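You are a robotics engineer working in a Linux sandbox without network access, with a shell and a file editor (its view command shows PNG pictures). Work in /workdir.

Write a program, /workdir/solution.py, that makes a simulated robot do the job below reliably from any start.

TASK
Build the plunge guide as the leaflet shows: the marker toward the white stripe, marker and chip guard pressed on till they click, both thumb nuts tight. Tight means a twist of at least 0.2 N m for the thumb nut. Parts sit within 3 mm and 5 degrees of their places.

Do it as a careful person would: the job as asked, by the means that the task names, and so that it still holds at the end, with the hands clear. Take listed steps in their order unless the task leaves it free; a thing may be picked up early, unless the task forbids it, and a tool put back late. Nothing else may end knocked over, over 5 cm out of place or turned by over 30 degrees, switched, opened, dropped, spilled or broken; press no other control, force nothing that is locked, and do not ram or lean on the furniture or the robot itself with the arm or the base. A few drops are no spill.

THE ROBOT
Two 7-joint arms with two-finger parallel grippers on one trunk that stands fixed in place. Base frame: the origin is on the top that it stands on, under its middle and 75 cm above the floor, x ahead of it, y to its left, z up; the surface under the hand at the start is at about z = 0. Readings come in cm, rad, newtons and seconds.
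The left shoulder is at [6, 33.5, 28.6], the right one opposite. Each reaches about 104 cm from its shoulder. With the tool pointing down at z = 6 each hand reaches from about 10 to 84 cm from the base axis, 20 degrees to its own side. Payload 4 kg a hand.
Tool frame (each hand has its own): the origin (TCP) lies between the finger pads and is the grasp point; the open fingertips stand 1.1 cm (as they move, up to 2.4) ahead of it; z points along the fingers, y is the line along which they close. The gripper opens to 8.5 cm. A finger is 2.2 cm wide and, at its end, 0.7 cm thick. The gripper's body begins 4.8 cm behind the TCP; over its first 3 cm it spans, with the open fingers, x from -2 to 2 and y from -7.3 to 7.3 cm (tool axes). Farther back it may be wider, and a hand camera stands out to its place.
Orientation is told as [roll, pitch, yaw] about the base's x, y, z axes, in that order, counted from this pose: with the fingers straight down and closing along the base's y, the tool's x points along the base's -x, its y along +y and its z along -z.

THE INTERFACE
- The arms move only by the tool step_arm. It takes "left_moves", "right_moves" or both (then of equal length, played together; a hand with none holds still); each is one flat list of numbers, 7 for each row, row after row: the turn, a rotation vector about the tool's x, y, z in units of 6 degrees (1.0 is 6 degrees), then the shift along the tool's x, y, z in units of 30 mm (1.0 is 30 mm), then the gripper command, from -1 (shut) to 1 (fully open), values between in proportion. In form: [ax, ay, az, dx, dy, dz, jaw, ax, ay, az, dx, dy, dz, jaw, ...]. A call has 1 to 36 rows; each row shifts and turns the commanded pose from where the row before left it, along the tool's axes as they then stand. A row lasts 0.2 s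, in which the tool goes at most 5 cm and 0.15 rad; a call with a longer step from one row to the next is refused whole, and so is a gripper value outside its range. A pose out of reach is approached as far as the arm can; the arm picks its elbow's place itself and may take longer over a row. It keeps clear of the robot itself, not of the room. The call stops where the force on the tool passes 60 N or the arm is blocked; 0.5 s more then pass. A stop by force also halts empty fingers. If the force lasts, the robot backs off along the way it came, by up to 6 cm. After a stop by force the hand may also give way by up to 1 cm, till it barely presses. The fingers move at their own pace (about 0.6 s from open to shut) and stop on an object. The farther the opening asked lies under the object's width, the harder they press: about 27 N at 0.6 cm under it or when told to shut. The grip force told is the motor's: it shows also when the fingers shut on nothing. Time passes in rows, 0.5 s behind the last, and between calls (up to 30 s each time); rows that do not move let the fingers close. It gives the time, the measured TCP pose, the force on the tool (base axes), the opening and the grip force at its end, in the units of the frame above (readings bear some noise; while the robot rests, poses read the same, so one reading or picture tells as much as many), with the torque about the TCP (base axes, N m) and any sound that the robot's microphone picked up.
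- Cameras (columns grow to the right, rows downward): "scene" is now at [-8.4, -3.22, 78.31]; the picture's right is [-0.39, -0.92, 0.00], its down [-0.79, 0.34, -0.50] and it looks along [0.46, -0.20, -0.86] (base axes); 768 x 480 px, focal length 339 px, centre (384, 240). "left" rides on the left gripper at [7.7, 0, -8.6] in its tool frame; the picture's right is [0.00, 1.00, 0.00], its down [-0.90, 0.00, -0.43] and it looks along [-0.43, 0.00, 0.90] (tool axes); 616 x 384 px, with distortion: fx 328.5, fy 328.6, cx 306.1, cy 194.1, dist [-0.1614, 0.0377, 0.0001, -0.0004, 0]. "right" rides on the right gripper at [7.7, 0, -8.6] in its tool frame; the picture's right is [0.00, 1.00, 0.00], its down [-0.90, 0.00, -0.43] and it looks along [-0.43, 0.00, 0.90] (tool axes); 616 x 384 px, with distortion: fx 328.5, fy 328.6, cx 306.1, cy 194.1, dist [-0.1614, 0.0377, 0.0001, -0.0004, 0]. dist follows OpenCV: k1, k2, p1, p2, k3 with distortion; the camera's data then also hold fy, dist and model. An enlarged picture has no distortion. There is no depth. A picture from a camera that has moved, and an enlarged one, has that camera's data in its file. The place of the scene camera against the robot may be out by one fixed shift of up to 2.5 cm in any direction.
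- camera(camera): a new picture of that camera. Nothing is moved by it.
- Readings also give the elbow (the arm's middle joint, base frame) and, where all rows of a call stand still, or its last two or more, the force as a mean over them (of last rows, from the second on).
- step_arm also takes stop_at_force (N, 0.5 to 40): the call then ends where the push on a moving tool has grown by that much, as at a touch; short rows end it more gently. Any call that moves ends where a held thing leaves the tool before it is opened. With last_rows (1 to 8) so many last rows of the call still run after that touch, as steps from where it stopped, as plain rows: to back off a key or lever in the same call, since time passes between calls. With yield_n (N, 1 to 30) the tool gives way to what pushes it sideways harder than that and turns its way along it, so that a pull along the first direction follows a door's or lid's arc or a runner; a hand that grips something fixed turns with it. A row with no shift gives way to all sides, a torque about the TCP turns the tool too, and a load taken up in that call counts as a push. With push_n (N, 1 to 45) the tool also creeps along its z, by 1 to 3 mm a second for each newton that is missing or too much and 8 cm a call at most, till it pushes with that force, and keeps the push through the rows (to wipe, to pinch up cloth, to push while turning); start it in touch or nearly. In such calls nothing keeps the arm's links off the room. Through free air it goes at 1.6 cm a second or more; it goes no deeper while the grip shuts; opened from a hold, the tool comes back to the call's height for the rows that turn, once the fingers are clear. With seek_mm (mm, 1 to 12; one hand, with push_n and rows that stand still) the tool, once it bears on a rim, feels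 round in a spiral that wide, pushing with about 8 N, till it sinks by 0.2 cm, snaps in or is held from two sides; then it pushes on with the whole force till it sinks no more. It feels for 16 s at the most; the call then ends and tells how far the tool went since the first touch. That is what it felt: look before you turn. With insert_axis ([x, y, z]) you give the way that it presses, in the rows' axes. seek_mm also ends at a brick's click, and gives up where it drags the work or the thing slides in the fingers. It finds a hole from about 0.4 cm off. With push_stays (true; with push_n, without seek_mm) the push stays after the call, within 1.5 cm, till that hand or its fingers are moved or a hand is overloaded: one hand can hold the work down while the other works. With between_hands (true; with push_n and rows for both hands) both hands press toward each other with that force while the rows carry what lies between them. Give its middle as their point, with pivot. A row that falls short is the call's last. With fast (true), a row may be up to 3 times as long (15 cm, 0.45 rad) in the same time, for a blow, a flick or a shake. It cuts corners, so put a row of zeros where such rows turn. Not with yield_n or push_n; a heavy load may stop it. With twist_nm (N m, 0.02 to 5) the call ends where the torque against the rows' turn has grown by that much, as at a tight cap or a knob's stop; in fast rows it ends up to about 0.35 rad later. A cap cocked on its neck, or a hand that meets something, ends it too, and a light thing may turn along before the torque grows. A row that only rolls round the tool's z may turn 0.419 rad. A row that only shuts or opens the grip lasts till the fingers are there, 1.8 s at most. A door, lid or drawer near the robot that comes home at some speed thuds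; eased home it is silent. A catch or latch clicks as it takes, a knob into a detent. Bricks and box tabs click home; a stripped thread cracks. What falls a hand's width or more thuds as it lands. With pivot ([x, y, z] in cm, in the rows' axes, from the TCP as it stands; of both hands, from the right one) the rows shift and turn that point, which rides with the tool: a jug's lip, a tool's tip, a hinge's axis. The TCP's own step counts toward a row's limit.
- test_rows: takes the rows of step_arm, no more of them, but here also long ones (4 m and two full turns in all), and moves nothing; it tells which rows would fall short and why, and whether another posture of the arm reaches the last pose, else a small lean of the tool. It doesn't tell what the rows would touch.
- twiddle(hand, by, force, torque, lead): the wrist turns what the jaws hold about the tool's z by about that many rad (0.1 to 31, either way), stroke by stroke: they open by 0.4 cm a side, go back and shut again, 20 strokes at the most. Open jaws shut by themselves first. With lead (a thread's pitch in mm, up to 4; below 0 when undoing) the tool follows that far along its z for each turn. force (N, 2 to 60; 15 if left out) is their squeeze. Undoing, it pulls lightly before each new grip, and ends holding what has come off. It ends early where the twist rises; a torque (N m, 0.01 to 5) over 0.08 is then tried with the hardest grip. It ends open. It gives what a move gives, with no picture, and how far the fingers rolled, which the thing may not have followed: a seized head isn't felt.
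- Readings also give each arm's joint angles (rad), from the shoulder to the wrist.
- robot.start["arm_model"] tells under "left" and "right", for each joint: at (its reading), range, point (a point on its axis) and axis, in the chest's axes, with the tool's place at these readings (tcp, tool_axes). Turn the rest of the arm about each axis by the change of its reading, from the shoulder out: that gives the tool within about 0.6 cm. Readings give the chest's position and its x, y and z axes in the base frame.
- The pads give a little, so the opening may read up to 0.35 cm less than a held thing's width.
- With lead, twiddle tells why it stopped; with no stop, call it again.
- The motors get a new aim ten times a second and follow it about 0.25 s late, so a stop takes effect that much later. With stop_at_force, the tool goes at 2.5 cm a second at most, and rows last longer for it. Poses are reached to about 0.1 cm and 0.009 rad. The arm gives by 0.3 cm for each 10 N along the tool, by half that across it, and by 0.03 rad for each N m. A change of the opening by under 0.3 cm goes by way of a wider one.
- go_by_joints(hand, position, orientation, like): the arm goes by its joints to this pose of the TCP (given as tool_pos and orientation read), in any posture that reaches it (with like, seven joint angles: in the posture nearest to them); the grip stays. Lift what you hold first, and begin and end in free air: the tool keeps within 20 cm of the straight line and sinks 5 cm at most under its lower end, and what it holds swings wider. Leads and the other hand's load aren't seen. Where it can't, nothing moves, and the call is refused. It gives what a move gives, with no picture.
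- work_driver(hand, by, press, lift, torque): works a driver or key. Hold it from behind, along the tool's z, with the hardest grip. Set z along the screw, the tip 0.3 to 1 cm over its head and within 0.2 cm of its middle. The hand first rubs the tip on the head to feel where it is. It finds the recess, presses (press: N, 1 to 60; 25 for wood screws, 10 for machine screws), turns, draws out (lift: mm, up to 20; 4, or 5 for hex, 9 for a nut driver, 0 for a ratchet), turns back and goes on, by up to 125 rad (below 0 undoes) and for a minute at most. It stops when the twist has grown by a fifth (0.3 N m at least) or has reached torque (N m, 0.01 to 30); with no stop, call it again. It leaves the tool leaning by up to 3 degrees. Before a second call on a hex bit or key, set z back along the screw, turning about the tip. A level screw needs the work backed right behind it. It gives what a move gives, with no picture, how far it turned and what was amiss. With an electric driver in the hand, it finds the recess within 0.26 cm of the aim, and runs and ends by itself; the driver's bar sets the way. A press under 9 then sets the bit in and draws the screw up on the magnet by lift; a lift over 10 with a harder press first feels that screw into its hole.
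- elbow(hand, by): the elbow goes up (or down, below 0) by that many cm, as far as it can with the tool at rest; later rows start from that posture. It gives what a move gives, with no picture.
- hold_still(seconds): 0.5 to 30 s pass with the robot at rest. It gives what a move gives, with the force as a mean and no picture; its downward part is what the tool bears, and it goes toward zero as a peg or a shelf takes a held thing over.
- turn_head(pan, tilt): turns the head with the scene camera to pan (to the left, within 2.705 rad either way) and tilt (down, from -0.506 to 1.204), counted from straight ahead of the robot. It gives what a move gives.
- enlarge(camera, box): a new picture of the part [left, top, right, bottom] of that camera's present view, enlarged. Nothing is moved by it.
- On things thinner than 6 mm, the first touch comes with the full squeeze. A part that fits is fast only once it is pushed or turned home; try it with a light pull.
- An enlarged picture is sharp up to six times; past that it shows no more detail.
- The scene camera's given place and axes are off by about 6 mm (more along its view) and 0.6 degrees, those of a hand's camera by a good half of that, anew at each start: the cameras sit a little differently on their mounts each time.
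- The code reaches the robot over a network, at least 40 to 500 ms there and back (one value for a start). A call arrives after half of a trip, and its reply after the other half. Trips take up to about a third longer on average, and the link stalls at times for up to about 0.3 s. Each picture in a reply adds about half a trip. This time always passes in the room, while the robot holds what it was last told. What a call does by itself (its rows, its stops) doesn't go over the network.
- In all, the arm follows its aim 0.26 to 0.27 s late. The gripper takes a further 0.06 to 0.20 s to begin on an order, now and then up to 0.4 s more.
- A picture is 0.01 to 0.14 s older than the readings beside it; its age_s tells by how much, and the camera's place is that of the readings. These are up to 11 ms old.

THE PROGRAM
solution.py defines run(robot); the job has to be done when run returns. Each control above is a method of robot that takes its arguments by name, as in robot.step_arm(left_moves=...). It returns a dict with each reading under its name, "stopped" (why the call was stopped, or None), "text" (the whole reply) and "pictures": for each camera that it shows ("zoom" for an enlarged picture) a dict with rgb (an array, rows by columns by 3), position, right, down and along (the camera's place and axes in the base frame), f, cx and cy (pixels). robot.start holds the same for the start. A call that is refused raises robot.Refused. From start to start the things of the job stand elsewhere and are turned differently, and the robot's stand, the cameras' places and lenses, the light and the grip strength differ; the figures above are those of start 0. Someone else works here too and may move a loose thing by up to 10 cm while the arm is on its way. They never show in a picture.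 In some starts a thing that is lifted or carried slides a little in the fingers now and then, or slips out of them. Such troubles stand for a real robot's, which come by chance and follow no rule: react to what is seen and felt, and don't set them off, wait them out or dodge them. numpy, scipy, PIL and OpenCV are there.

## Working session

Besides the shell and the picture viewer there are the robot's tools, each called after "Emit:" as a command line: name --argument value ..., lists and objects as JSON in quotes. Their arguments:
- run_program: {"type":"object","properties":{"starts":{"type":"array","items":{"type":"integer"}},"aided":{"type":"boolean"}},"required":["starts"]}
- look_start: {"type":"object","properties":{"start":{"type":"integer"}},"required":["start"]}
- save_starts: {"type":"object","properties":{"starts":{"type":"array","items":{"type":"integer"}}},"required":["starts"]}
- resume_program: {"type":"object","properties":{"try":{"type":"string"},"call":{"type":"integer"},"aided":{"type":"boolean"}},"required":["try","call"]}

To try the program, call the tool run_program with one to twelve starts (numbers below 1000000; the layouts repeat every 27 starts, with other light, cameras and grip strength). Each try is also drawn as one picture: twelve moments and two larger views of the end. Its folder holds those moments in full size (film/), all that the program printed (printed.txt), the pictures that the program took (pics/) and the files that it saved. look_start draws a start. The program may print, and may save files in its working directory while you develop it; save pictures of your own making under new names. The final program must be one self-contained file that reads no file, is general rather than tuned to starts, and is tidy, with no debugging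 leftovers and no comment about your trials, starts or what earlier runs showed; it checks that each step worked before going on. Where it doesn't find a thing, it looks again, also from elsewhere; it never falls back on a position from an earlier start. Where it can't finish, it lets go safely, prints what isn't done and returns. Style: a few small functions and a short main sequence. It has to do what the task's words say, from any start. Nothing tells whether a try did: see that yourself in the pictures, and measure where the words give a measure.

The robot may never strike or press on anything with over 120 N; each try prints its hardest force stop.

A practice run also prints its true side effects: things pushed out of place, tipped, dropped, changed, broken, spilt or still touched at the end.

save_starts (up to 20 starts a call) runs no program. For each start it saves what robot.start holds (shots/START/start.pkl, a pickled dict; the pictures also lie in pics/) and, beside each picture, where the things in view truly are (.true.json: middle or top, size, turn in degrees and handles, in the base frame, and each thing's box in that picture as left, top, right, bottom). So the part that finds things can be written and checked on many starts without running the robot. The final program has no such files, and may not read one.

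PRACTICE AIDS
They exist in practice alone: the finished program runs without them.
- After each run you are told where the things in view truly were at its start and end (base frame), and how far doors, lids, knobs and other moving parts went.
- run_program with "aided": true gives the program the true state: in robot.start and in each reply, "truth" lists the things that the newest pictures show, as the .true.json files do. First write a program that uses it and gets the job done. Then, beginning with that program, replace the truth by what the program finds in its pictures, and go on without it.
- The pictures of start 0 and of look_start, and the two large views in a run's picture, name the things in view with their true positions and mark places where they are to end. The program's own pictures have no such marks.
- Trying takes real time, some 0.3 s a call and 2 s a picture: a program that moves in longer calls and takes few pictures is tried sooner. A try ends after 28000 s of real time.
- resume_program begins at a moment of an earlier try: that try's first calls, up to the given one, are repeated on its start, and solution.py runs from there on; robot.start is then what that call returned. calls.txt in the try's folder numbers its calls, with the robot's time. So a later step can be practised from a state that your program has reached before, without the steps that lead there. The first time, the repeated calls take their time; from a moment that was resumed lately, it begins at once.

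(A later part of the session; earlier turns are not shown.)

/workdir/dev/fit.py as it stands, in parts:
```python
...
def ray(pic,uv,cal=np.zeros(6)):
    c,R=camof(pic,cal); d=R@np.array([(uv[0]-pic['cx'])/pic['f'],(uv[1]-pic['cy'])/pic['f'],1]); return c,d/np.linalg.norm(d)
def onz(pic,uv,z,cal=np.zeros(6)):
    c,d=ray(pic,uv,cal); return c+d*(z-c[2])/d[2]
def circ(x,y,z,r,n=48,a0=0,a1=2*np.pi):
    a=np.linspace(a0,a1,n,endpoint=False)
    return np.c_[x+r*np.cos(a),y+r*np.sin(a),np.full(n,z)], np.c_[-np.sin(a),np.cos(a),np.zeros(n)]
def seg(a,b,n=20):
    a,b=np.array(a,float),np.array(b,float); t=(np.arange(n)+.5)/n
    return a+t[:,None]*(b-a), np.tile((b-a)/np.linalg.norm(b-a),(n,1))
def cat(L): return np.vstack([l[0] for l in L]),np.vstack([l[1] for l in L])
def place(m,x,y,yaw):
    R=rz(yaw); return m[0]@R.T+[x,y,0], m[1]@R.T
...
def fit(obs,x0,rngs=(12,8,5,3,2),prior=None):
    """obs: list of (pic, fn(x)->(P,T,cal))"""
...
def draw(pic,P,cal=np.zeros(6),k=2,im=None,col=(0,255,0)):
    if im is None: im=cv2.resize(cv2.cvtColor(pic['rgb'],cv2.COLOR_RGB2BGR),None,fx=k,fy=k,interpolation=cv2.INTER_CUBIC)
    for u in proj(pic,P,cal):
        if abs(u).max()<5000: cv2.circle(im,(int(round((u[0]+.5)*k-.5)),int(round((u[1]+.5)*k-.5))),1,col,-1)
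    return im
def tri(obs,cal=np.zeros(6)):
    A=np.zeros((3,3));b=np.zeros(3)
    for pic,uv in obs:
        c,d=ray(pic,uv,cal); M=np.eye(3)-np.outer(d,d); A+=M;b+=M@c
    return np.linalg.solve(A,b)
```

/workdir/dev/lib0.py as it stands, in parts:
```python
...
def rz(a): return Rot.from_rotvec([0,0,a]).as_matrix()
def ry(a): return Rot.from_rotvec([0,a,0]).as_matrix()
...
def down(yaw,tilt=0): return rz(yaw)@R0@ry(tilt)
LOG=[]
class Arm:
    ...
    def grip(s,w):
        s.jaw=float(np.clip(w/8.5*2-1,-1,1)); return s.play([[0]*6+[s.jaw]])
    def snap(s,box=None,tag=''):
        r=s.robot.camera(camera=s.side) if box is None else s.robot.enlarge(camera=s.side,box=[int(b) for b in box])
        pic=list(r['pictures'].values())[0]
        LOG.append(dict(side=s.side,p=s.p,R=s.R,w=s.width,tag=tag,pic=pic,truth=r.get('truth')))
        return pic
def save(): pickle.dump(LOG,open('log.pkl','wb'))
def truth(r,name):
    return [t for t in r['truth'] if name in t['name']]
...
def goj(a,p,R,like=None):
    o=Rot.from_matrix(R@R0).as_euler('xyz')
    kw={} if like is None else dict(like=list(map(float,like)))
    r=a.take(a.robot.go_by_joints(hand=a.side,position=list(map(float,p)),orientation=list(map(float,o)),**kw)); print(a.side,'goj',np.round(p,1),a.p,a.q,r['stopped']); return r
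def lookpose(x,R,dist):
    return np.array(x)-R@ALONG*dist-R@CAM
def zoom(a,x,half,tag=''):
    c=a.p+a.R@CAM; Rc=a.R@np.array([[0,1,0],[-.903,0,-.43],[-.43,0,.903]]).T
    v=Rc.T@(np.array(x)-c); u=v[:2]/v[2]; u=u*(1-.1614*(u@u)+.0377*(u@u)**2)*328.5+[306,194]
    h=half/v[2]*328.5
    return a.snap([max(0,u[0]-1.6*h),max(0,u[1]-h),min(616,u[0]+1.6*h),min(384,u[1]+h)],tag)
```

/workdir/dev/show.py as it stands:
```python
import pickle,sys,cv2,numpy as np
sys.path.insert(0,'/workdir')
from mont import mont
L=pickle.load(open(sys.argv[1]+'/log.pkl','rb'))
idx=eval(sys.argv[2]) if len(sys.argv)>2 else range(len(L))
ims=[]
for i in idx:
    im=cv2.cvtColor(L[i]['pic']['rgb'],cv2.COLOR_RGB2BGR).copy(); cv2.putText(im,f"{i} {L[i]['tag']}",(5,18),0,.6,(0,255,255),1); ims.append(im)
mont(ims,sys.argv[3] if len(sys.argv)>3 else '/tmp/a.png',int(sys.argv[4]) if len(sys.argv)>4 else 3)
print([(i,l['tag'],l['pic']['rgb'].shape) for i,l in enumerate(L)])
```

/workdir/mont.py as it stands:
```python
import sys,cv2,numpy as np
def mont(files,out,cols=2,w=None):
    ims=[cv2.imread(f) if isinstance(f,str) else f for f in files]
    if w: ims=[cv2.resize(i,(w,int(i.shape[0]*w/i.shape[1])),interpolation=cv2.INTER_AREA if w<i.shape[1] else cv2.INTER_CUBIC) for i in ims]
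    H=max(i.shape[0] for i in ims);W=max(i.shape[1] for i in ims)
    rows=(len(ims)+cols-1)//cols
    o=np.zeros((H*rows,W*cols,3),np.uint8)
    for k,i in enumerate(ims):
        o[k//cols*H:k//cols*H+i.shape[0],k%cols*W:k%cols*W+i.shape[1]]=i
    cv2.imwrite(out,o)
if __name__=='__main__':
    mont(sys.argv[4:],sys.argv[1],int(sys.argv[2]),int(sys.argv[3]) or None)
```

```bash
cd /workdir; cat >> dev/lib0.py <<'E'
def ik(side,p,R):
    s=1 if side=='left' else -1
    w=np.array(p)-30.95*R[:,2]-[6,33*s,28.58]; d=np.linalg.norm(w)
    if not 24.6<d<72.5: return None
    phi=np.arctan2(w[1],w[0]); q4=np.arccos((d*d-42.08**2-31.43**2)/(2*42.08*31.43))
    q2=np.arctan2(np.hypot(w[0],w[1]),w[2])-np.arctan2(31.43*np.sin(q4),42.08+31.43*np.cos(q4))
    a,b,c=Rot.from_matrix((rz(phi)@ry(q2+q4)).T@R@np.diag([-1,-1,1])).as_euler('ZYZ')
    q=np.array([-s*phi,q2,0,q4,s*a,b,s*c])
    return q if np.all(np.abs(q)<[3,2.15,3,2.5,3,2.0,3]) else None
def go(a,p,R):
    q=ik(a.side,p,R)
    if q is None: print('no ik',p); return False
    try: goj(a,p,R,q)
    except a.robot.Refused as e: print('refused',e); return False
    return True
def aim(az,el):
    """tool pose whose camera looks toward azimuth az, el below the horizon, camera on top"""
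    al=np.array([np.cos(az)*np.cos(el),np.sin(az)*np.cos(el),-np.sin(el)]); r=np.array([np.sin(az),-np.cos(az),0]); dn=np.cross(al,r)
    return np.c_[r,dn,al]@np.linalg.inv(np.array([[0,1,0],[-.903,0,-.43],[-.43,0,.903]]).T)
E
cat > dev/e3.py <<'E'
def run(robot):
    t0=time.time()
    L,Rr=Arm(robot,'left'),Arm(robot,'right')
    def look(a,x,R,dist,halves,tag):
        if go(a,lookpose(x,R,dist),R):
            for h in halves:
                a.snap(tag=tag) if h is None else zoom(a,x,h,tag)
    go(Rr,[30,-40,35],down(np.pi))
    T=lambda n,i=0:np.array(truth(robot.start,n)[i]['centre'])
    b=T('base'); go(L,[25,20,35],down(np.pi))
    for a in (L,Rr):
        for dx,dy,z,yaw,tilt in ((0,0,24,3.14,0),(0,0,40,3.14,0),(-6,8,28,3.14,0),(-6,-8,28,3.14,0),(0,0,26,2.2,0),(0,0,26,4.1,0),(-3,0,30,1,0),(-3,0,30,5.2,0),(-4,0,26,3.14,.35)):
            if go(a,[b[0]+dx+3,b[1]+dy,z],down(yaw,tilt)):
                zoom(a,[b[0],b[1],4],10,'base'); zoom(a,[b[0],b[1],1.5],5,'basec')
        go(a,[25,45 if a is L else -45,38],down(np.pi))
    print('t',time.time()-t0)
    # pole
    look(Rr,[0,0,5],aim(2.4,.8),50,[None,14],'pole')
    go(Rr,[30,-25,36],down(np.pi))
    look(L,[0,0,8],aim(-2.4,.8),50,[None,14],'pole')
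    go(L,[30,35,40],down(np.pi))
    # gripper
    go(Rr,[30,-15,32],down(np.pi))
    R=aim(-np.pi/2,.2); x=[30,-15,42]
    go(L,lookpose(x,R,38),R); zoom(L,x,14,'grip'); LOG[-1]['other']=(Rr.p,Rr.R,Rr.width)
    for yaw,w in ((np.pi/2,8.5),(np.pi/2,4.5),(np.pi/2,2.7),(np.pi/2,0),(np.pi*1.5,0),(np.pi*1.25,4),(np.pi,4)):
        go(Rr,[30,-15,32],down(yaw)); Rr.grip(w); zoom(L,x,14,'grip'); LOG[-1]['other']=(Rr.p,Rr.R,Rr.width)
        zoom(L,[30,-15,34],6,'tips'); LOG[-1]['other']=(Rr.p,Rr.R,Rr.width)
        Rr.snap(tag='own')
    print('t',time.time()-t0)
    save()
E
cat dev/lib0.py dev/e3.py > solution.py
```

```text
(no output)
```

Emit:
run_program --starts '[1]' --aided true

```text
start 1: the program crashed; ended at 146 s after 63 calls; force stops 0; side effects: none; picture: runs/006_start1/film.png
truly, at the start (base frame, cm): plunge guide base middle [21.8, 0.5, 8.6], turned -97.0 degrees; drill bush middle [12.3, 6.8, 1.4], turned -95.0 degrees; green spring middle [28.7, 14.6, 2.8], turned -65.0 degrees; green spring middle [16.8, 14.4, 2.8], turned -56.0 degrees; guide carriage middle [16.8, -18.8, 1.5], turned -73.0 degrees; flanged bearing middle [10.7, 22.7, 1.2], turned -69.0 degrees; drill spindle middle [27.2, 32.2, 7.8], turned -83.0 degrees; guide bridge middle [29.5, -36.9, 1.6], turned -16.0 degrees; chip guard middle [9.0, 14.4, 1.7], turned -108.0 degrees; tracking marker middle [13.3, -31.4, 1.7], turned -84.0 degrees; thumb nut middle [29.0, -13.3, 0.9], turned -87.0 degrees; thumb nut middle [26.9, -22.4, 0.9], turned -69.0 degrees; leaflet middle [50.3, -2.5, 13.3], turned -111.0 degrees; spindle stand middle [27.2, 32.1, 3.0], turned -83.0 degrees; bridge rest middle [29.5, -36.9, 0.5], turned -18.0 degrees
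truly, at the end (base frame, cm): plunge guide base middle [21.8, 0.5, 8.6], turned -97.0 degrees; drill bush middle [12.3, 6.8, 1.4], turned -95.0 degrees; green spring middle [28.7, 14.6, 2.8], turned -65.0 degrees; green spring middle [16.8, 14.4, 2.8], turned -56.0 degrees; guide carriage middle [16.8, -18.8, 1.5], turned -73.0 degrees; flanged bearing middle [10.7, 22.7, 1.2], turned -69.0 degrees; drill spindle middle [27.2, 32.2, 7.8], turned -83.0 degrees; guide bridge middle [29.5, -36.9, 1.6], turned -16.0 degrees; chip guard middle [9.0, 14.4, 1.7], turned -108.0 degrees; tracking marker middle [13.3, -31.4, 1.7], turned -84.0 degrees; thumb nut middle [29.0, -13.3, 0.9], turned -87.0 degrees; thumb nut middle [26.9, -22.4, 0.9], turned -69.0 degrees; leaflet middle [50.3, -2.5, 13.3], turned -111.0 degrees; spindle stand middle [27.2, 32.1, 3.0], turned -83.0 degrees; bridge rest middle [29.5, -36.9, 0.5], turned -18.0 degrees
t goj [18.8  8.5 28. ] [18.8   8.51 27.97] [ 1.241  0.33  -0.038  1.546  0.012  1.269 -1.279] None
right goj [18.8 -7.5 28. ] [18.79 -7.56 27.99] [ 1.089 -0.016 -0.009  1.969 -0.002  1.19  -1.096] None
right goj [24.8  0.5 26. ] [24.84  0.56 25.99] [ 1.058  0.234  0.003  1.747 -0.002  1.164 -1.997] None
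right goj [24.8  0.5 26. ] [24.81  0.51 25.98] [ 1.031  0.232 -0.033  1.752  0.012  1.159 -0.113] None
no ik [np.float64(21.8), np.float64(0.5), 30]
right goj [21.8  0.5 30. ] [21.75  0.5  29.99] [ 1.091  0.164 -0.044  1.703  0.009  1.271  0.92 ] None
right goj [20.8  0.5 26. ] [20.78  0.53 26.04] [ 1.433  0.148 -0.01   1.923  0.401  1.059 -1.644] None
right goj [ 25 -45  38] [ 25.03 -45.05  38.02] [-0.531 -0.213  0.03   1.806  0.007  1.55   0.56 ] None
t 145.31003427505493
right goj [ 21.7 -19.9  30.7] [ 21.7  -19.91  30.67] [-0.202  0.457 -0.035  2.03  -0.536  1.77   2.784] None
right goj [ 30 -25  36] [ 30.   -24.99  36.  ] [ 0.297 -0.14  -0.012  1.815 -0.005  1.468 -0.304] None
left goj [21.7 19.9 33.7] [21.75 19.9  33.64] [-0.197  0.398 -0.03   1.991 -0.55   1.855  2.74 ] None
left goj [30 35 40] [29.98 35.03 39.99] [-0.12  -0.176 -0.023  1.717 -0.005  1.6    0.099] None
right goj [ 30 -15  32] [ 29.95 -14.95  32.  ] [ 0.431 -0.007 -0.209  1.824  0.002  1.323 -0.639] None
refused it found no way there; nothing moved
Traceback (most recent call last):
  File "solution.py", line 105, in run
    go(L,lookpose(x,R,38),R); zoom(L,x,14,'grip'); LOG[-1]['other']=(Rr.p,Rr.R,Rr.width)
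                              ~~~~^^^^^^^^^^^^^^^
  File "solution.py", line 61, in zoom
    return a.snap([max(0,u[0]-1.6*h),max(0,u[1]-h),min(616,u[0]+1.6*h),min(384,u[1]+h)],tag)
           ~~~~~~^^^^^^^^^^^^^^^^^^^^^^^^^^^^^^^^^^^^^^^^^^^^^^^^^^^^^^^^^^^^^^^^^^^^^^^^^^^
  File "solution.py", line 43, in snap
    r=s.robot.camera(camera=s.side) if box is None else s.robot.enlarge(camera=s.side,box=[int(b) for b in box])
                                                        ~~~~~~~~~~~~~~~^^^^^^^^^^^^^^^^^^^^^^^^^^^^^^^^^^^^^^^^^
Refused: 48148 is not a number from 0 to 616
```

```bash
cd /workdir; cut -c1-160 runs/006_start1/printed.txt; python3 dev/show.py runs/006_start1 "[i for i,l in enumerate(L) if l['tag'] in('pole','grip')]" /tmp/a.png;python3 dev/show.py runs/006_start1 "[i for i,l in enumerate(L) if l['tag'] in('tips','own')]" /tmp/b.png 4 >/dev/null
```

```text
right goj [ 30 -40  35] [ 29.97 -39.98  34.97] [-0.295 -0.147 -0.007  1.854  0.002  1.435  0.288] None
left goj [25 20 35] [25.03 20.02 34.98] [ 0.574 -0.195 -0.016  1.892  0.     1.443 -0.59 ] None
left goj [24.8  0.5 24. ] [24.78  0.48 23.97] [ 0.995  0.236 -0.065  1.819  0.021  1.089 -1.066] None
left goj [24.8  0.5 40. ] [24.76  0.47 39.98] [ 0.984  0.147 -0.075  1.401  0.014  1.592 -1.058] None
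left goj [18.8  8.5 28. ] [18.81  8.49 27.97] [ 0.972 -0.035 -0.112  1.988  0.     1.187 -1.082] None
left goj [18.8 -7.5 28. ] [18.82 -7.52 27.95] [ 1.248  0.307 -0.023  1.581  0.01   1.257 -1.272] None
left goj [24.8  0.5 26. ] [24.78  0.55 25.99] [ 1.019  0.211 -0.026  1.777  0.005  1.154 -0.108] None
left goj [24.8  0.5 26. ] [24.81  0.51 25.95] [ 1.068  0.211  0.03   1.78  -0.003  1.15  -1.993] None
left goj [21.8  0.5 30. ] [21.86  0.5  30.03] [ 1.086  0.145 -0.031  1.726  0.003  1.269  1.021] None
no ik [np.float64(21.8), np.float64(0.5), 30]
left goj [20.8  0.5 26. ] [20.78  0.5  25.95] [ 1.468  0.129  0.028  1.951  0.401  1.054 -1.641] None
left goj [25 45 38] [25.01 44.99 37.97] [-0.532 -0.215  0.026  1.81   0.005  1.548  0.557] None
right goj [24.8  0.5 24. ] [24.75  0.53 23.94] [ 1.044  0.255 -0.016  1.791  0.003  1.098 -1.059] None
right goj [24.8  0.5 40. ] [24.75  0.52 40.05] [ 1.035  0.169 -0.028  1.372  0.003  1.602 -1.059] None
right goj [18.8  8.5 28. ] [18.8   8.51 27.97] [ 1.241  0.33  -0.038  1.546  0.012  1.269 -1.279] None
right goj [18.8 -7.5 28. ] [18.79 -7.56 27.99] [ 1.089 -0.016 -0.009  1.969 -0.002  1.19  -1.096] None
right goj [24.8  0.5 26. ] [24.84  0.56 25.99] [ 1.058  0.234  0.003  1.747 -0.002  1.164 -1.997] None
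right goj [24.8  0.5 26. ] [24.81  0.51 25.98] [ 1.031  0.232 -0.033  1.752  0.012  1.159 -0.113] None
no ik [np.float64(21.8), np.float64(0.5), 30]
right goj [21.8  0.5 30. ] [21.75  0.5  29.99] [ 1.091  0.164 -0.044  1.703  0.009  1.271  0.92 ] None
right goj [20.8  0.5 26. ] [20.78  0.53 26.04] [ 1.433  0.148 -0.01   1.923  0.401  1.059 -1.644] None
right goj [ 25 -45  38] [ 25.03 -45.05  38.02] [-0.531 -0.213  0.03   1.806  0.007  1.55   0.56 ] None
t 145.31003427505493
right goj [ 21.7 -19.9  30.7] [ 21.7  -19.91  30.67] [-0.202  0.457 -0.035  2.03  -0.536  1.77   2.784] None
right goj [ 30 -25  36] [ 30.   -24.99  36.  ] [ 0.297 -0.14  -0.012  1.815 -0.005  1.468 -0.304] None
left goj [21.7 19.9 33.7] [21.75 19.9  33.64] [-0.197  0.398 -0.03   1.991 -0.55   1.855  2.74 ] None
left goj [30 35 40] [29.98 35.03 39.99] [-0.12  -0.176 -0.023  1.717 -0.005  1.6    0.099] None
right goj [ 30 -15  32] [ 29.95 -14.95  32.  ] [ 0.431 -0.007 -0.209  1.824  0.002  1.323 -0.639] None
refused it found no way there; nothing moved
Traceback (most recent call last):
  File "solution.py", line 105, in run
    go(L,lookpose(x,R,38),R); zoom(L,x,14,'grip'); LOG[-1]['other']=(Rr.p,Rr.R,Rr.width)
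                              ~~~~^^^^^^^^^^^^^^^
  File "solution.py", line 61, in zoom
    return a.snap([max(0,u[0]-1.6*h),max(0,u[1]-h),min(616,u[0]+1.6*h),min(384,u[1]+h)],tag)
           ~~~~~~^^^^^^^^^^^^^^^^^^^^^^^^^^^^^^^^^^^^^^^^^^^^^^^^^^^^^^^^^^^^^^^^^^^^^^^^^^^
  File "solution.py", line 43, in snap
    r=s.robot.camera(camera=s.side) if box is None else s.robot.enlarge(camera=s.side,box=[int(b) for b in box])
                                                        ~~~~~~~~~~~~~~~^^^^^^^^^^^^^^^^^^^^^^^^^^^^^^^^^^^^^^^^^
Refused: 48148 is not a number from 0 to 616Traceback (most recent call last):
  File "/workdir/dev/show.py", line 4, in <module>
    L=pickle.load(open(sys.argv[1]+'/log.pkl','rb'))
                  ~~~~^^^^^^^^^^^^^^^^^^^^^^^^^^^^^
FileNotFoundError: [Errno 2] No such file or directory: 'runs/006_start1/log.pkl'
Traceback (most recent call last):
  File "/workdir/dev/show.py", line 4, in <module>
    L=pickle.load(open(sys.argv[1]+'/log.pkl','rb'))
                  ~~~~^^^^^^^^^^^^^^^^^^^^^^^^^^^^^
FileNotFoundError: [Errno 2] No such file or directory: 'runs/006_start1/log.pkl'
```

```bash
cd /workdir; cat >> dev/fit.py <<'E'
import json,glob,os
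def loadpics(run):
    out=[]
    for f in sorted(glob.glob(f'/workdir/runs/{run}*/pics/*.png')):
        d=json.load(open(f[:-4]+'.json')); d['rgb']=cv2.cvtColor(cv2.imread(f),cv2.COLOR_BGR2RGB); d['name']=os.path.basename(f); out.append(d)
    return out
E
ls runs/006_start1/pics/*.png | xargs -n1 basename | tr '\n' ' '; python3 mont.py /tmp/a.png 2 0 $(ls runs/006_start1/pics/*.png | tail -4)
cat > dev/m3.py <<'E'
from fit import *
P=loadpics('006')[3:35]
names='x y yaw zt sx sy0 sy1 rh zr ri ro px zp rp'.split()
x0=np.array([21.82,.56,np.radians(-96.8),1.2,7.2,-5.0,-4.2,1.0,1.6,1.95,2.1,5.6,17.2,.3]+[0]*12)
def model(x,which,k):
    d=dict(zip(names,x)); m=[]
    zt=d['zt']
    if 's' in which:
        m+=[seg([-d['sx'],y,zt],[d['sx'],y,zt],40) for y in(d['sy0'],d['sy1'])]+[seg([s*d['sx'],d['sy0']+.1,zt],[s*d['sx'],d['sy1']-.1,zt],8) for s in(1,-1)]
    if 'h' in which: m+=[circ(0,0,zt,d['rh'])]
    if 'r' in which: m+=[circ(0,0,d['zr'],d['ri']),circ(0,0,d['zr'],d['ro'])]
    if 'p' in which: m+=[circ(s*d['px'],0,d['zp'],d['rp'],24) for s in(1,-1)]
    return (*place(cat(m),*x[:3]),x[14+6*k:20+6*k])
if __name__=='__main__':
    ims=[draw(P[i],model(x0,'shrp',i//16)[0],k=1) for i in range(0,32,3)]
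    mont(ims,'/tmp/b.png',3)
E
cd dev; python3 m3.py
```

```text
000_left.png 000_right.png 000_scene.png 006_zoom.png 007_zoom.png 010_zoom.png 011_zoom.png 013_zoom.png 014_zoom.png 017_zoom.png 018_zoom.png 020_zoom.png 021_zoom.png 025_zoom.png 026_zoom.png 029_zoom.png 030_zoom.png 033_zoom.png 034_zoom.png 038_zoom.png 039_zoom.png 042_zoom.png 043_zoom.png 045_zoom.png 046_zoom.png 049_zoom.png 050_zoom.png 053_zoom.png 054_zoom.png 057_zoom.png 058_zoom.png 060_zoom.png 061_zoom.png 064_zoom.png 065_zoom.png 070_right.png 071_zoom.png 076_left.png 077_zoom.png 
```

View /tmp/a.png

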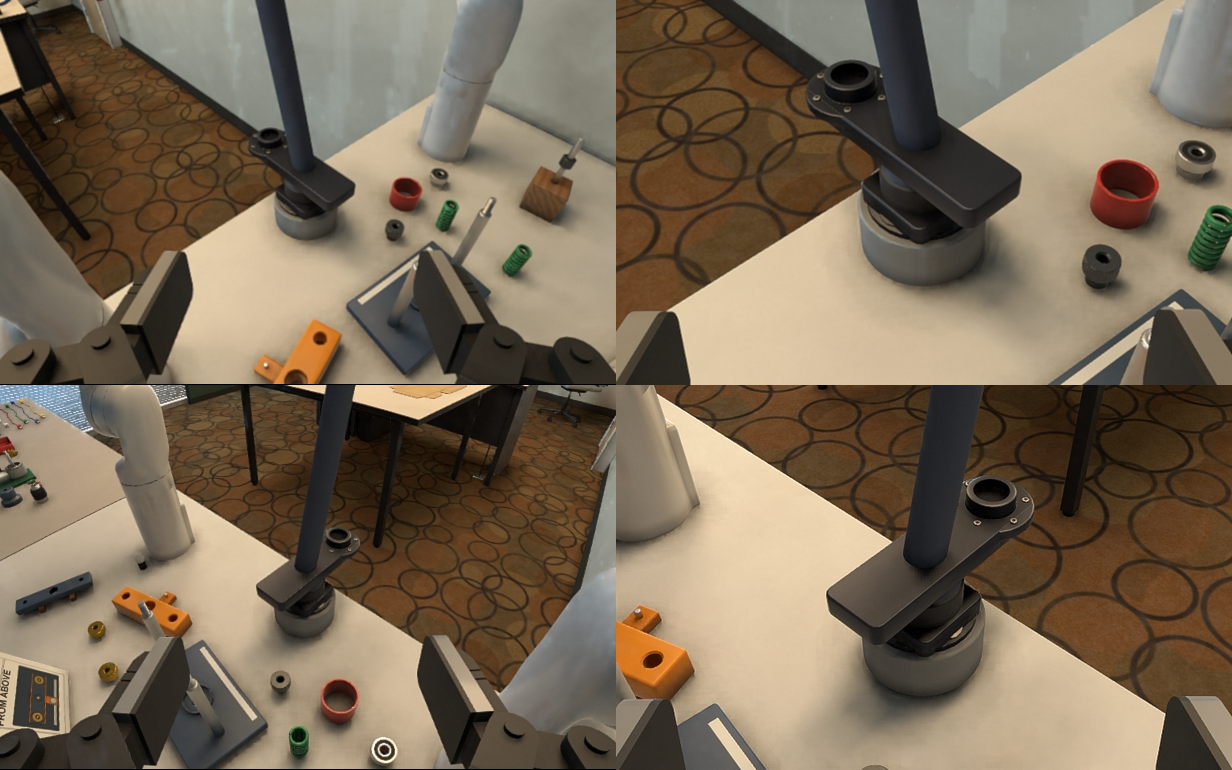

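View /tmp/b.png

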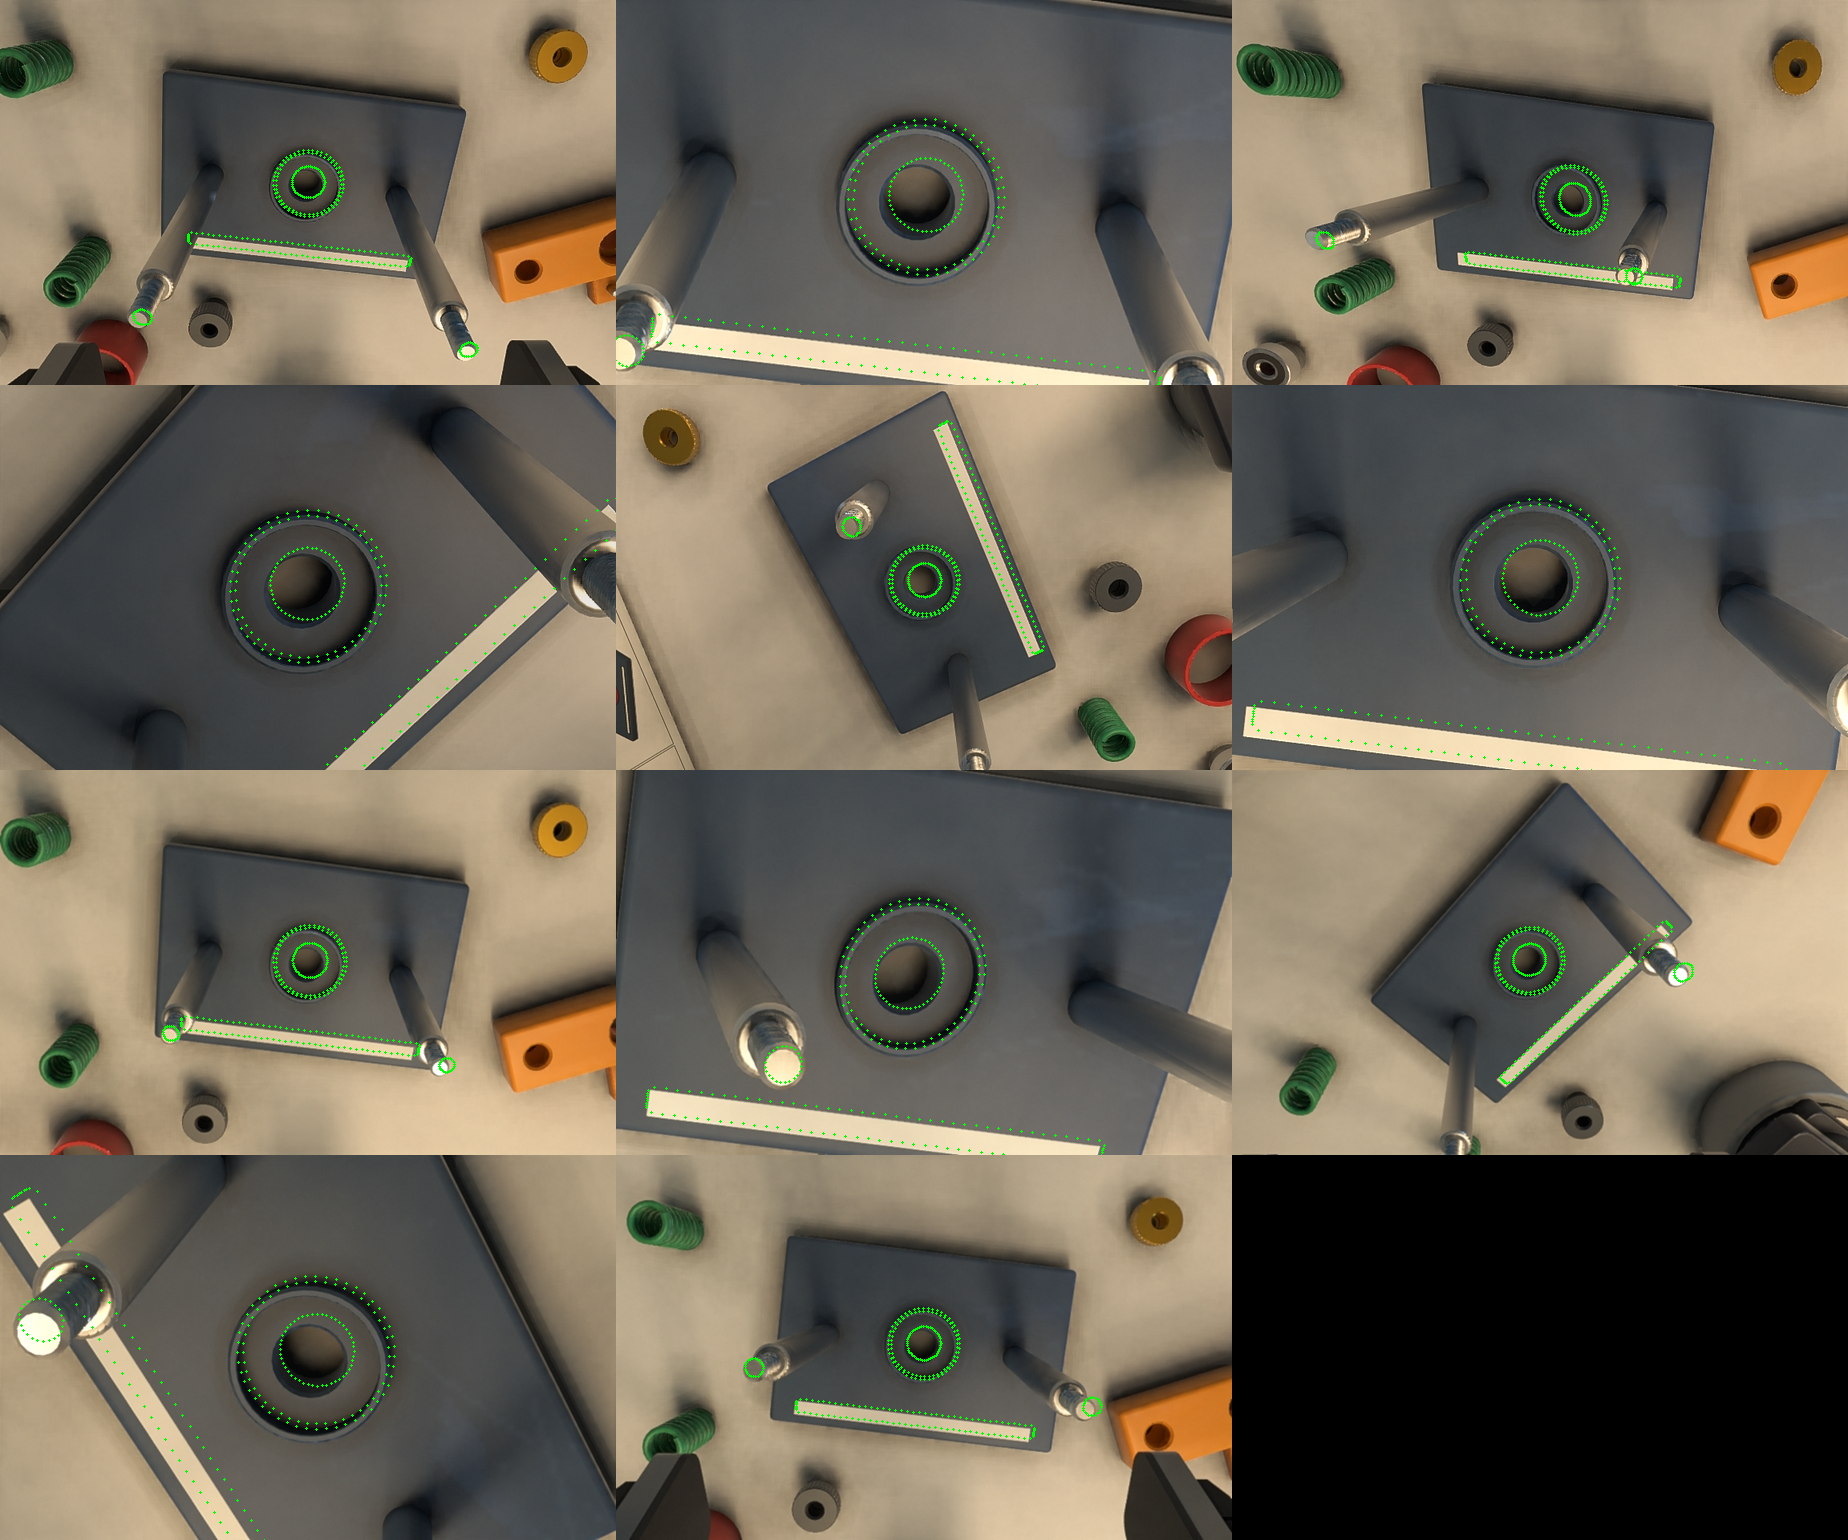

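```bash
cd /workdir/dev; cat > m4.py <<'E'
from m3 import *
def ob(idx,w): return [(P[i],(lambda k:lambda x:model(x,w,k))(i//16)) for i in idx]
x=x0.copy()
x[14:20]=[0,-.1,0,.007,.005,0]; x[20:26]=[0,0,0,.007,.003,0]
pr=lambda w:lambda x:np.r_[(x-x0)[3:14]*w,x[14:17],x[17:20]*30,x[20:23],x[23:]*30]
x,e=fit(ob(range(0,32,2),'shp'),x,(6,5,4,3),prior=pr(30)); print(e)
x,e=fit(ob(range(0,32),'shpr'),x,(5,4,3,2,2),prior=pr(1))
print({k:float(v) for k,v in zip(names,x.round(3))},x[14:].round(4),e)
ims=[draw(P[i],model(x,'shrp',i//16)[0],model(x,'s',i//16)[2],k=1) for i in range(0,32,3)]
mont(ims,'/tmp/b.png',3); np.save('x6.npy',x)
Q=loadpics('006')[-4:]
cl,cr=x[14:20],x[20:26]
for a,b in (((971-616,208),(868-616,632-385)),((1020-616,172),(830-616,597-385)),((849-616,73),(989-616,490-385)),((916-616,135),(925-616,553-385)),((886-616,0),(955-616,0))):
    c1,d1=ray(Q[1],a,cr); c2,d2=ray(Q[3],b,cl); print(c1+d1*(-c1[1]/d1[1]),c2+d2*(-c2[1]/d2[1]),tri([(Q[1],a),(Q[3],b)]))
print(tri([(Q[1],(971-616,208)),(Q[3],(830-616,597-385))]),tri([(Q[1],(1020-616,172)),(Q[3],(868-616,632-385))]))
print([onz(Q[1],u,0,cr) for u in((920-616,286),(862-616,245))],[onz(Q[3],u,0,cl) for u in ((920-616,696-385),(640-616,541-385),(692-616,515-385))])
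E
time python3 m4.py
```

```text
[0.23, 0.12, 0.21, 0.12, 0.42, 0.3, 0.32, 0.19, 0.13, 0.1, 0.11, 0.18, 0.19, 0.09, 0.1, 0.19, 0.1]
{'x': 21.828, 'y': 0.541, 'yaw': -1.698, 'zt': 1.792, 'sx': 7.007, 'sy0': -4.915, 'sy1': -4.106, 'rh': 1.008, 'zr': 1.896, 'ri': 1.994, 'ro': 2.018, 'px': 5.495, 'zp': 17.223, 'rp': 0.3} [ 0.1008  0.0168  0.4515  0.0034  0.0029  0.0049  0.1081 -0.0631 -0.004
  0.0014  0.0015  0.0045] [0.4, 0.34, 0.14, 0.69, 0.27, 0.28, 0.2, 0.27, 0.3, 1.04, 0.34, 0.51, 0.3, 0.4, 0.31, 0.21, 0.21, 0.21, 0.24, 0.17, 0.29, 0.36, 0.29, 0.37, 0.37, 0.15, 0.23, 0.17, 0.36, 0.18, 0.32, 0.43, 0.09]
[5.05941644 0.         7.40060455] [5.75010582 0.         6.9947466 ] [ 5.50821729 -0.16693379  7.06818008]
[ 8.76794361  0.         13.49939851] [8.57858166e+00 3.55271368e-15 1.29876516e+01] [ 8.76795212e+00 -7.83376055e-03  1.31460936e+01]
[-8.00893615  0.         11.97783857] [-7.77964779  0.         12.02879694] [-7.88342175 -0.30432975 11.86205582]
[-0.57560009  0.         10.54493436] [-0.39376792  0.         10.5177386 ] [-0.43364297 -0.24458355 10.39152813]
[-3.17315233e+00  3.55271368e-15  1.99804214e+01] [-3.19888787  0.         22.85159301] [-3.15563456 -0.84779199 21.35765499]
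[ 7.10413869 -2.27690366 10.21400375] [ 7.47138123  2.10339863 10.55970186]
[array([ 3.52605384, -3.50494449,  0.        ]), array([-2.66508423, -4.19017366,  0.        ])] [array([3.82203509e+00, 3.25168663e+00, 7.10542736e-15]), array([  8.85794265, -29.45394808,   0.        ]), array([  3.15909426, -29.02915007,   0.        ])]
real	0m16.965s
user	0m22.382s
sys	0m0.323s
```

View /tmp/b.png

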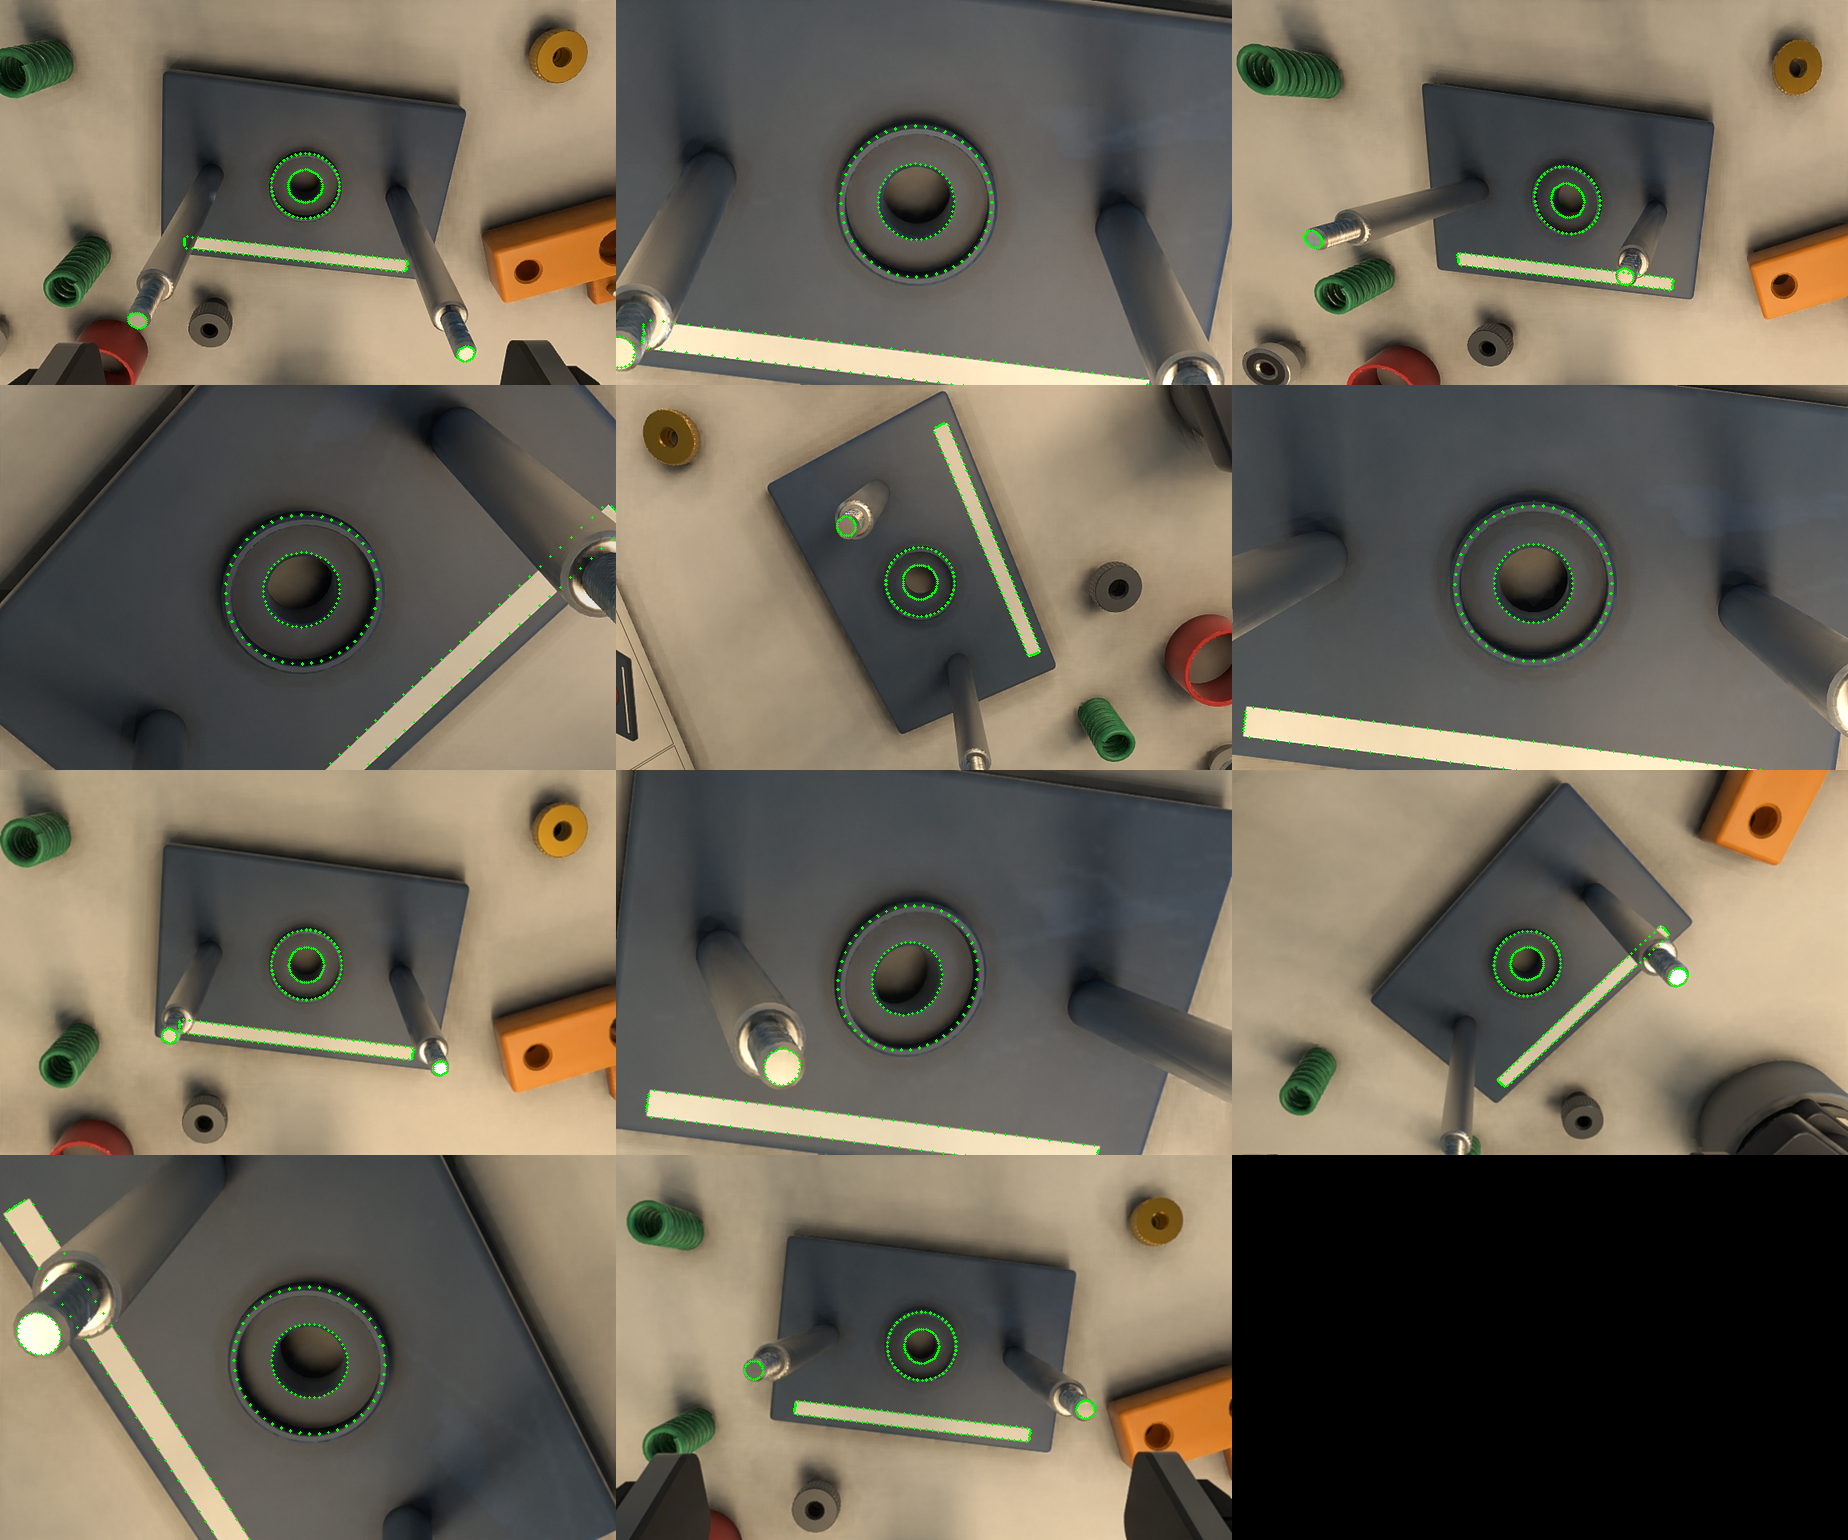

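```bash
cd /workdir/dev; cat > m5.py <<'E'
from fit import *
np.set_printoptions(suppress=True,precision=3)
L=pickle.load(open('/workdir/runs/005_start1/log.pkl','rb')); P=[l['pic'] for l in L]
x=np.load('x6.npy'); C=[x[14:20] if l['side']=='left' else x[20:26] for l in L]
def rzof(i,xy,uv_near=None,uv_far=None):
    """circle on the axis xy through two picture points on the near and far side"""
    out=[]
    for uv in(uv_near,uv_far):
        c,d=ray(P[i],uv,C[i]); e=np.r_[xy,0]-c; e[2]=0; D=np.linalg.norm(e); e/=D; out.append((c[2],D,d[2]/(d@e)))
    (h,D,k1),(_,_,k2)=out
    r=(k1-k2)*D/(k1+k2); return r,h+k1*(D-r)
def zof(i,xy,uv,r):
    c,d=ray(P[i],uv,C[i]); e=np.r_[xy,0]-c; e[2]=0; D=np.linalg.norm(e); e/=D; return round(c[2]+d[2]/(d@e)*(D-r),3)
def rof(i,xy,uv):
    c,d=ray(P[i],uv,C[i]); n=np.cross(d,[0,0,1]); n/=np.linalg.norm(n); return round(abs((np.r_[xy,0]-c)@n),3)
def top(idx,xy,z,rs,rng=(8,5,3,2)):
    fn=lambda i:lambda x:(*cat([circ(x[0],x[1],z,r) for r in x[2:]]),C[i])
    x,e=fit([(P[i],fn(i)) for i in idx],[*xy,*rs],rng); print(x,e); return x[:2]
if __name__=='__main__':
    print('ring',rzof(1,x[:2],(300,87),(300,336)),rzof(1,x[:2],(300,95),(300,327)),rzof(1,x[:2],(300,103),(300,321)),rof(1,x[:2],(778-616,210)),zof(1,x[:2],(300,73),2.2),'hole',rof(1,x[:2],(861-616,205)))
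    p=x[:2]-5.5*np.array([np.cos(x[2]),np.sin(x[2])])
    print('post r',rof(7,p,(876-616,900-770)),rof(7,p,(969-616,900-770)),'stud',rof(7,p,(890-616,1030-770)),rof(7,p,(948-616,1030-770)),'shoulder z',zof(7,p,(922-616,903-770),.4),zof(7,p,(922-616,883-770),.7))
    print('bush'); b=top([15],onz(P[15],(299,638-385),2.8,C[15])[:2],2.8,[1.25,.56]); print(rof(15,b,(188,635-385)),rof(15,b,(264,635-385)),'shank',rof(17,b,(1461-1232,510-385)),'head z',zof(17,b,(1535-1232,532-385),1.33),zof(17,b,(1535-1232,463-385),.88))
    print('guard'); g=top([14,16],onz(P[14],(1533-1232,237),3.4,C[14])[:2],3.4,[2.42,2.22],(4,3,2)); print(rof(14,g,(1408-1232,237)),rof(14,g,(1391-1232,237)))
    print('spring'); s=onz(P[12],(302,259),5.35,C[12])[:2]; print(s,rof(12,s,(234,259)),rof(12,s,(370,259)),rof(12,s,(256,259)))
    print('bearing'); b=top([18],onz(P[18],(301,1055-770),2.4,C[18])[:2],2.4,[1.28,.8,.63],(4,3,2)); print(rof(18,b,(176,1040-770)),rof(18,b,(260,1050-770)),'shank',rof(18,b,(209,915-770)),rof(18,b,(392,915-770)),zof(18,b,(301,913-770),1.6),zof(18,b,(301,852-770),1.2))
    print('marker'); m=tri([(P[22],(916-616,1386-1155)),(P[23],(1531-1232,1406-1155))],C[22]); print(m,rof(22,m[:2],(842-616,1386-1155)),rof(23,m[:2],(1471-1232,1260-1155)),rof(23,m[:2],(1590-1232,1260-1155)),[zof(23,m[:2],(1531-1232,v-1155),.8) for v in(1222,1281,1296)])
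    print('nut'); n=top([24],onz(P[24],(299,1775-1540),1.8,C[24])[:2],1.8,[1.25,.5]); print(rof(24,n,(192,1770-1540)),zof(24,n,(299,1643-1540),1.33))
    print('spindle'); s=onz(P[13],(921-616,290),15,C[13])[:2]; print(s,rof(13,s,(906-616,280)),rof(13,s,(935-616,280)),rof(13,s,(894-616,230)),rof(13,s,(912-616,185)),zof(13,s,(921-616,192),1.1),zof(13,s,(921-616,205),1.1),zof(13,s,(921-616,257),-1.1))
    print('carriage')
    def car(i):
        def f(x): return (*place(cat([circ(0,0,3,x[3]),circ(x[4],0,3,x[5]),circ(-x[4],0,3,x[5])]),*x[:3]),C[i])
        return f
    c=onz(P[19],(905-616,945-770),3,C[19]); y,e=fit([(P[19],car(19)),(P[20],car(20))],[c[0],c[1],np.radians(-73),1.3,5.5,.85],(4,3,2)); print(y,e)
    loc=lambda p:(p-[y[0],y[1],0])@rz(y[2])
    print([loc(onz(P[19],(u-616,v-770),3,C[19])) for u,v in((659,955),(709,1057),(1154,930),(1130,813))],'pin',loc(tri([(P[19],(944-616,1039-770)),(P[20],(1558-1232,1016-770))],C[19])),'tab',loc(tri([(P[19],(922-616,1061-770)),(P[20],(1536-1232,1017-770))],C[19])),loc(tri([(P[19],(983-616,1045-770)),(P[20],(1596-1232,1006-770))],C[19])))
    print('bridge'); print([onz(P[21],(u,v-1155),2.2,C[21]) for u,v in((348,1219),(305,1359),(268,1479),(279,1359),(331,1359),(334,1219),(362,1219))])
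E
python3 m5.py
```

```text
ring (np.float64(2.06964990213647), np.float64(2.228635519563344)) (np.float64(1.9301539129785166), np.float64(2.1915679050072825)) (np.float64(1.8127766767569364), np.float64(2.217024661607784)) 2.094 1.973 hole 0.851
post r 0.677 0.7 stud 0.359 0.425 shoulder z 15.076 14.989
bush
[12.298  6.825  1.301  0.585] [0.12]
1.359 0.426 shank 0.89 head z 1.446 0.069
guard
[ 8.985 14.429  2.433  2.244] [0.31, 0.34]
2.134 2.415
spring
[28.846 14.618] 1.13 1.129 0.766
bearing
[10.619 22.724  1.28   0.791  0.634] [0.16]
1.582 0.517 shank 1.188 1.199 1.303 0.085
marker
[ 13.263 -31.395   2.319] 0.947 0.796 0.791 [np.float64(-0.023), np.float64(0.915), np.float64(1.15)]
nut
[ 28.961 -13.249   1.302   0.512] [0.1]
1.362 0.602
spindle
[27.123 32.27 ] 0.51 0.478 1.038 0.387 9.665 10.83 10.979
carriage
[ 18.288 -18.293  -1.269   1.307   5.497   0.87 ] [0.11, 0.78]
[array([-7.114,  1.886,  3.   ]), array([-7.083, -1.839,  3.   ]), array([ 7.195, -1.769,  3.   ]), array([7.264, 1.939, 3.   ])] pin [ 0.009 -4.126  1.777] tab [-1.067 -5.116  1.068] [ 1.071 -5.19   0.973]
bridge
[array([ 34.774, -38.385,   2.2  ]), array([ 29.499, -36.896,   2.2  ]), array([ 24.223, -35.401,   2.2  ]), array([ 29.504, -35.941,   2.2  ]), array([ 29.494, -37.852,   2.2  ]), array([ 34.776, -37.91 ,   2.2  ]), array([ 34.772, -38.861,   2.2  ])]
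```

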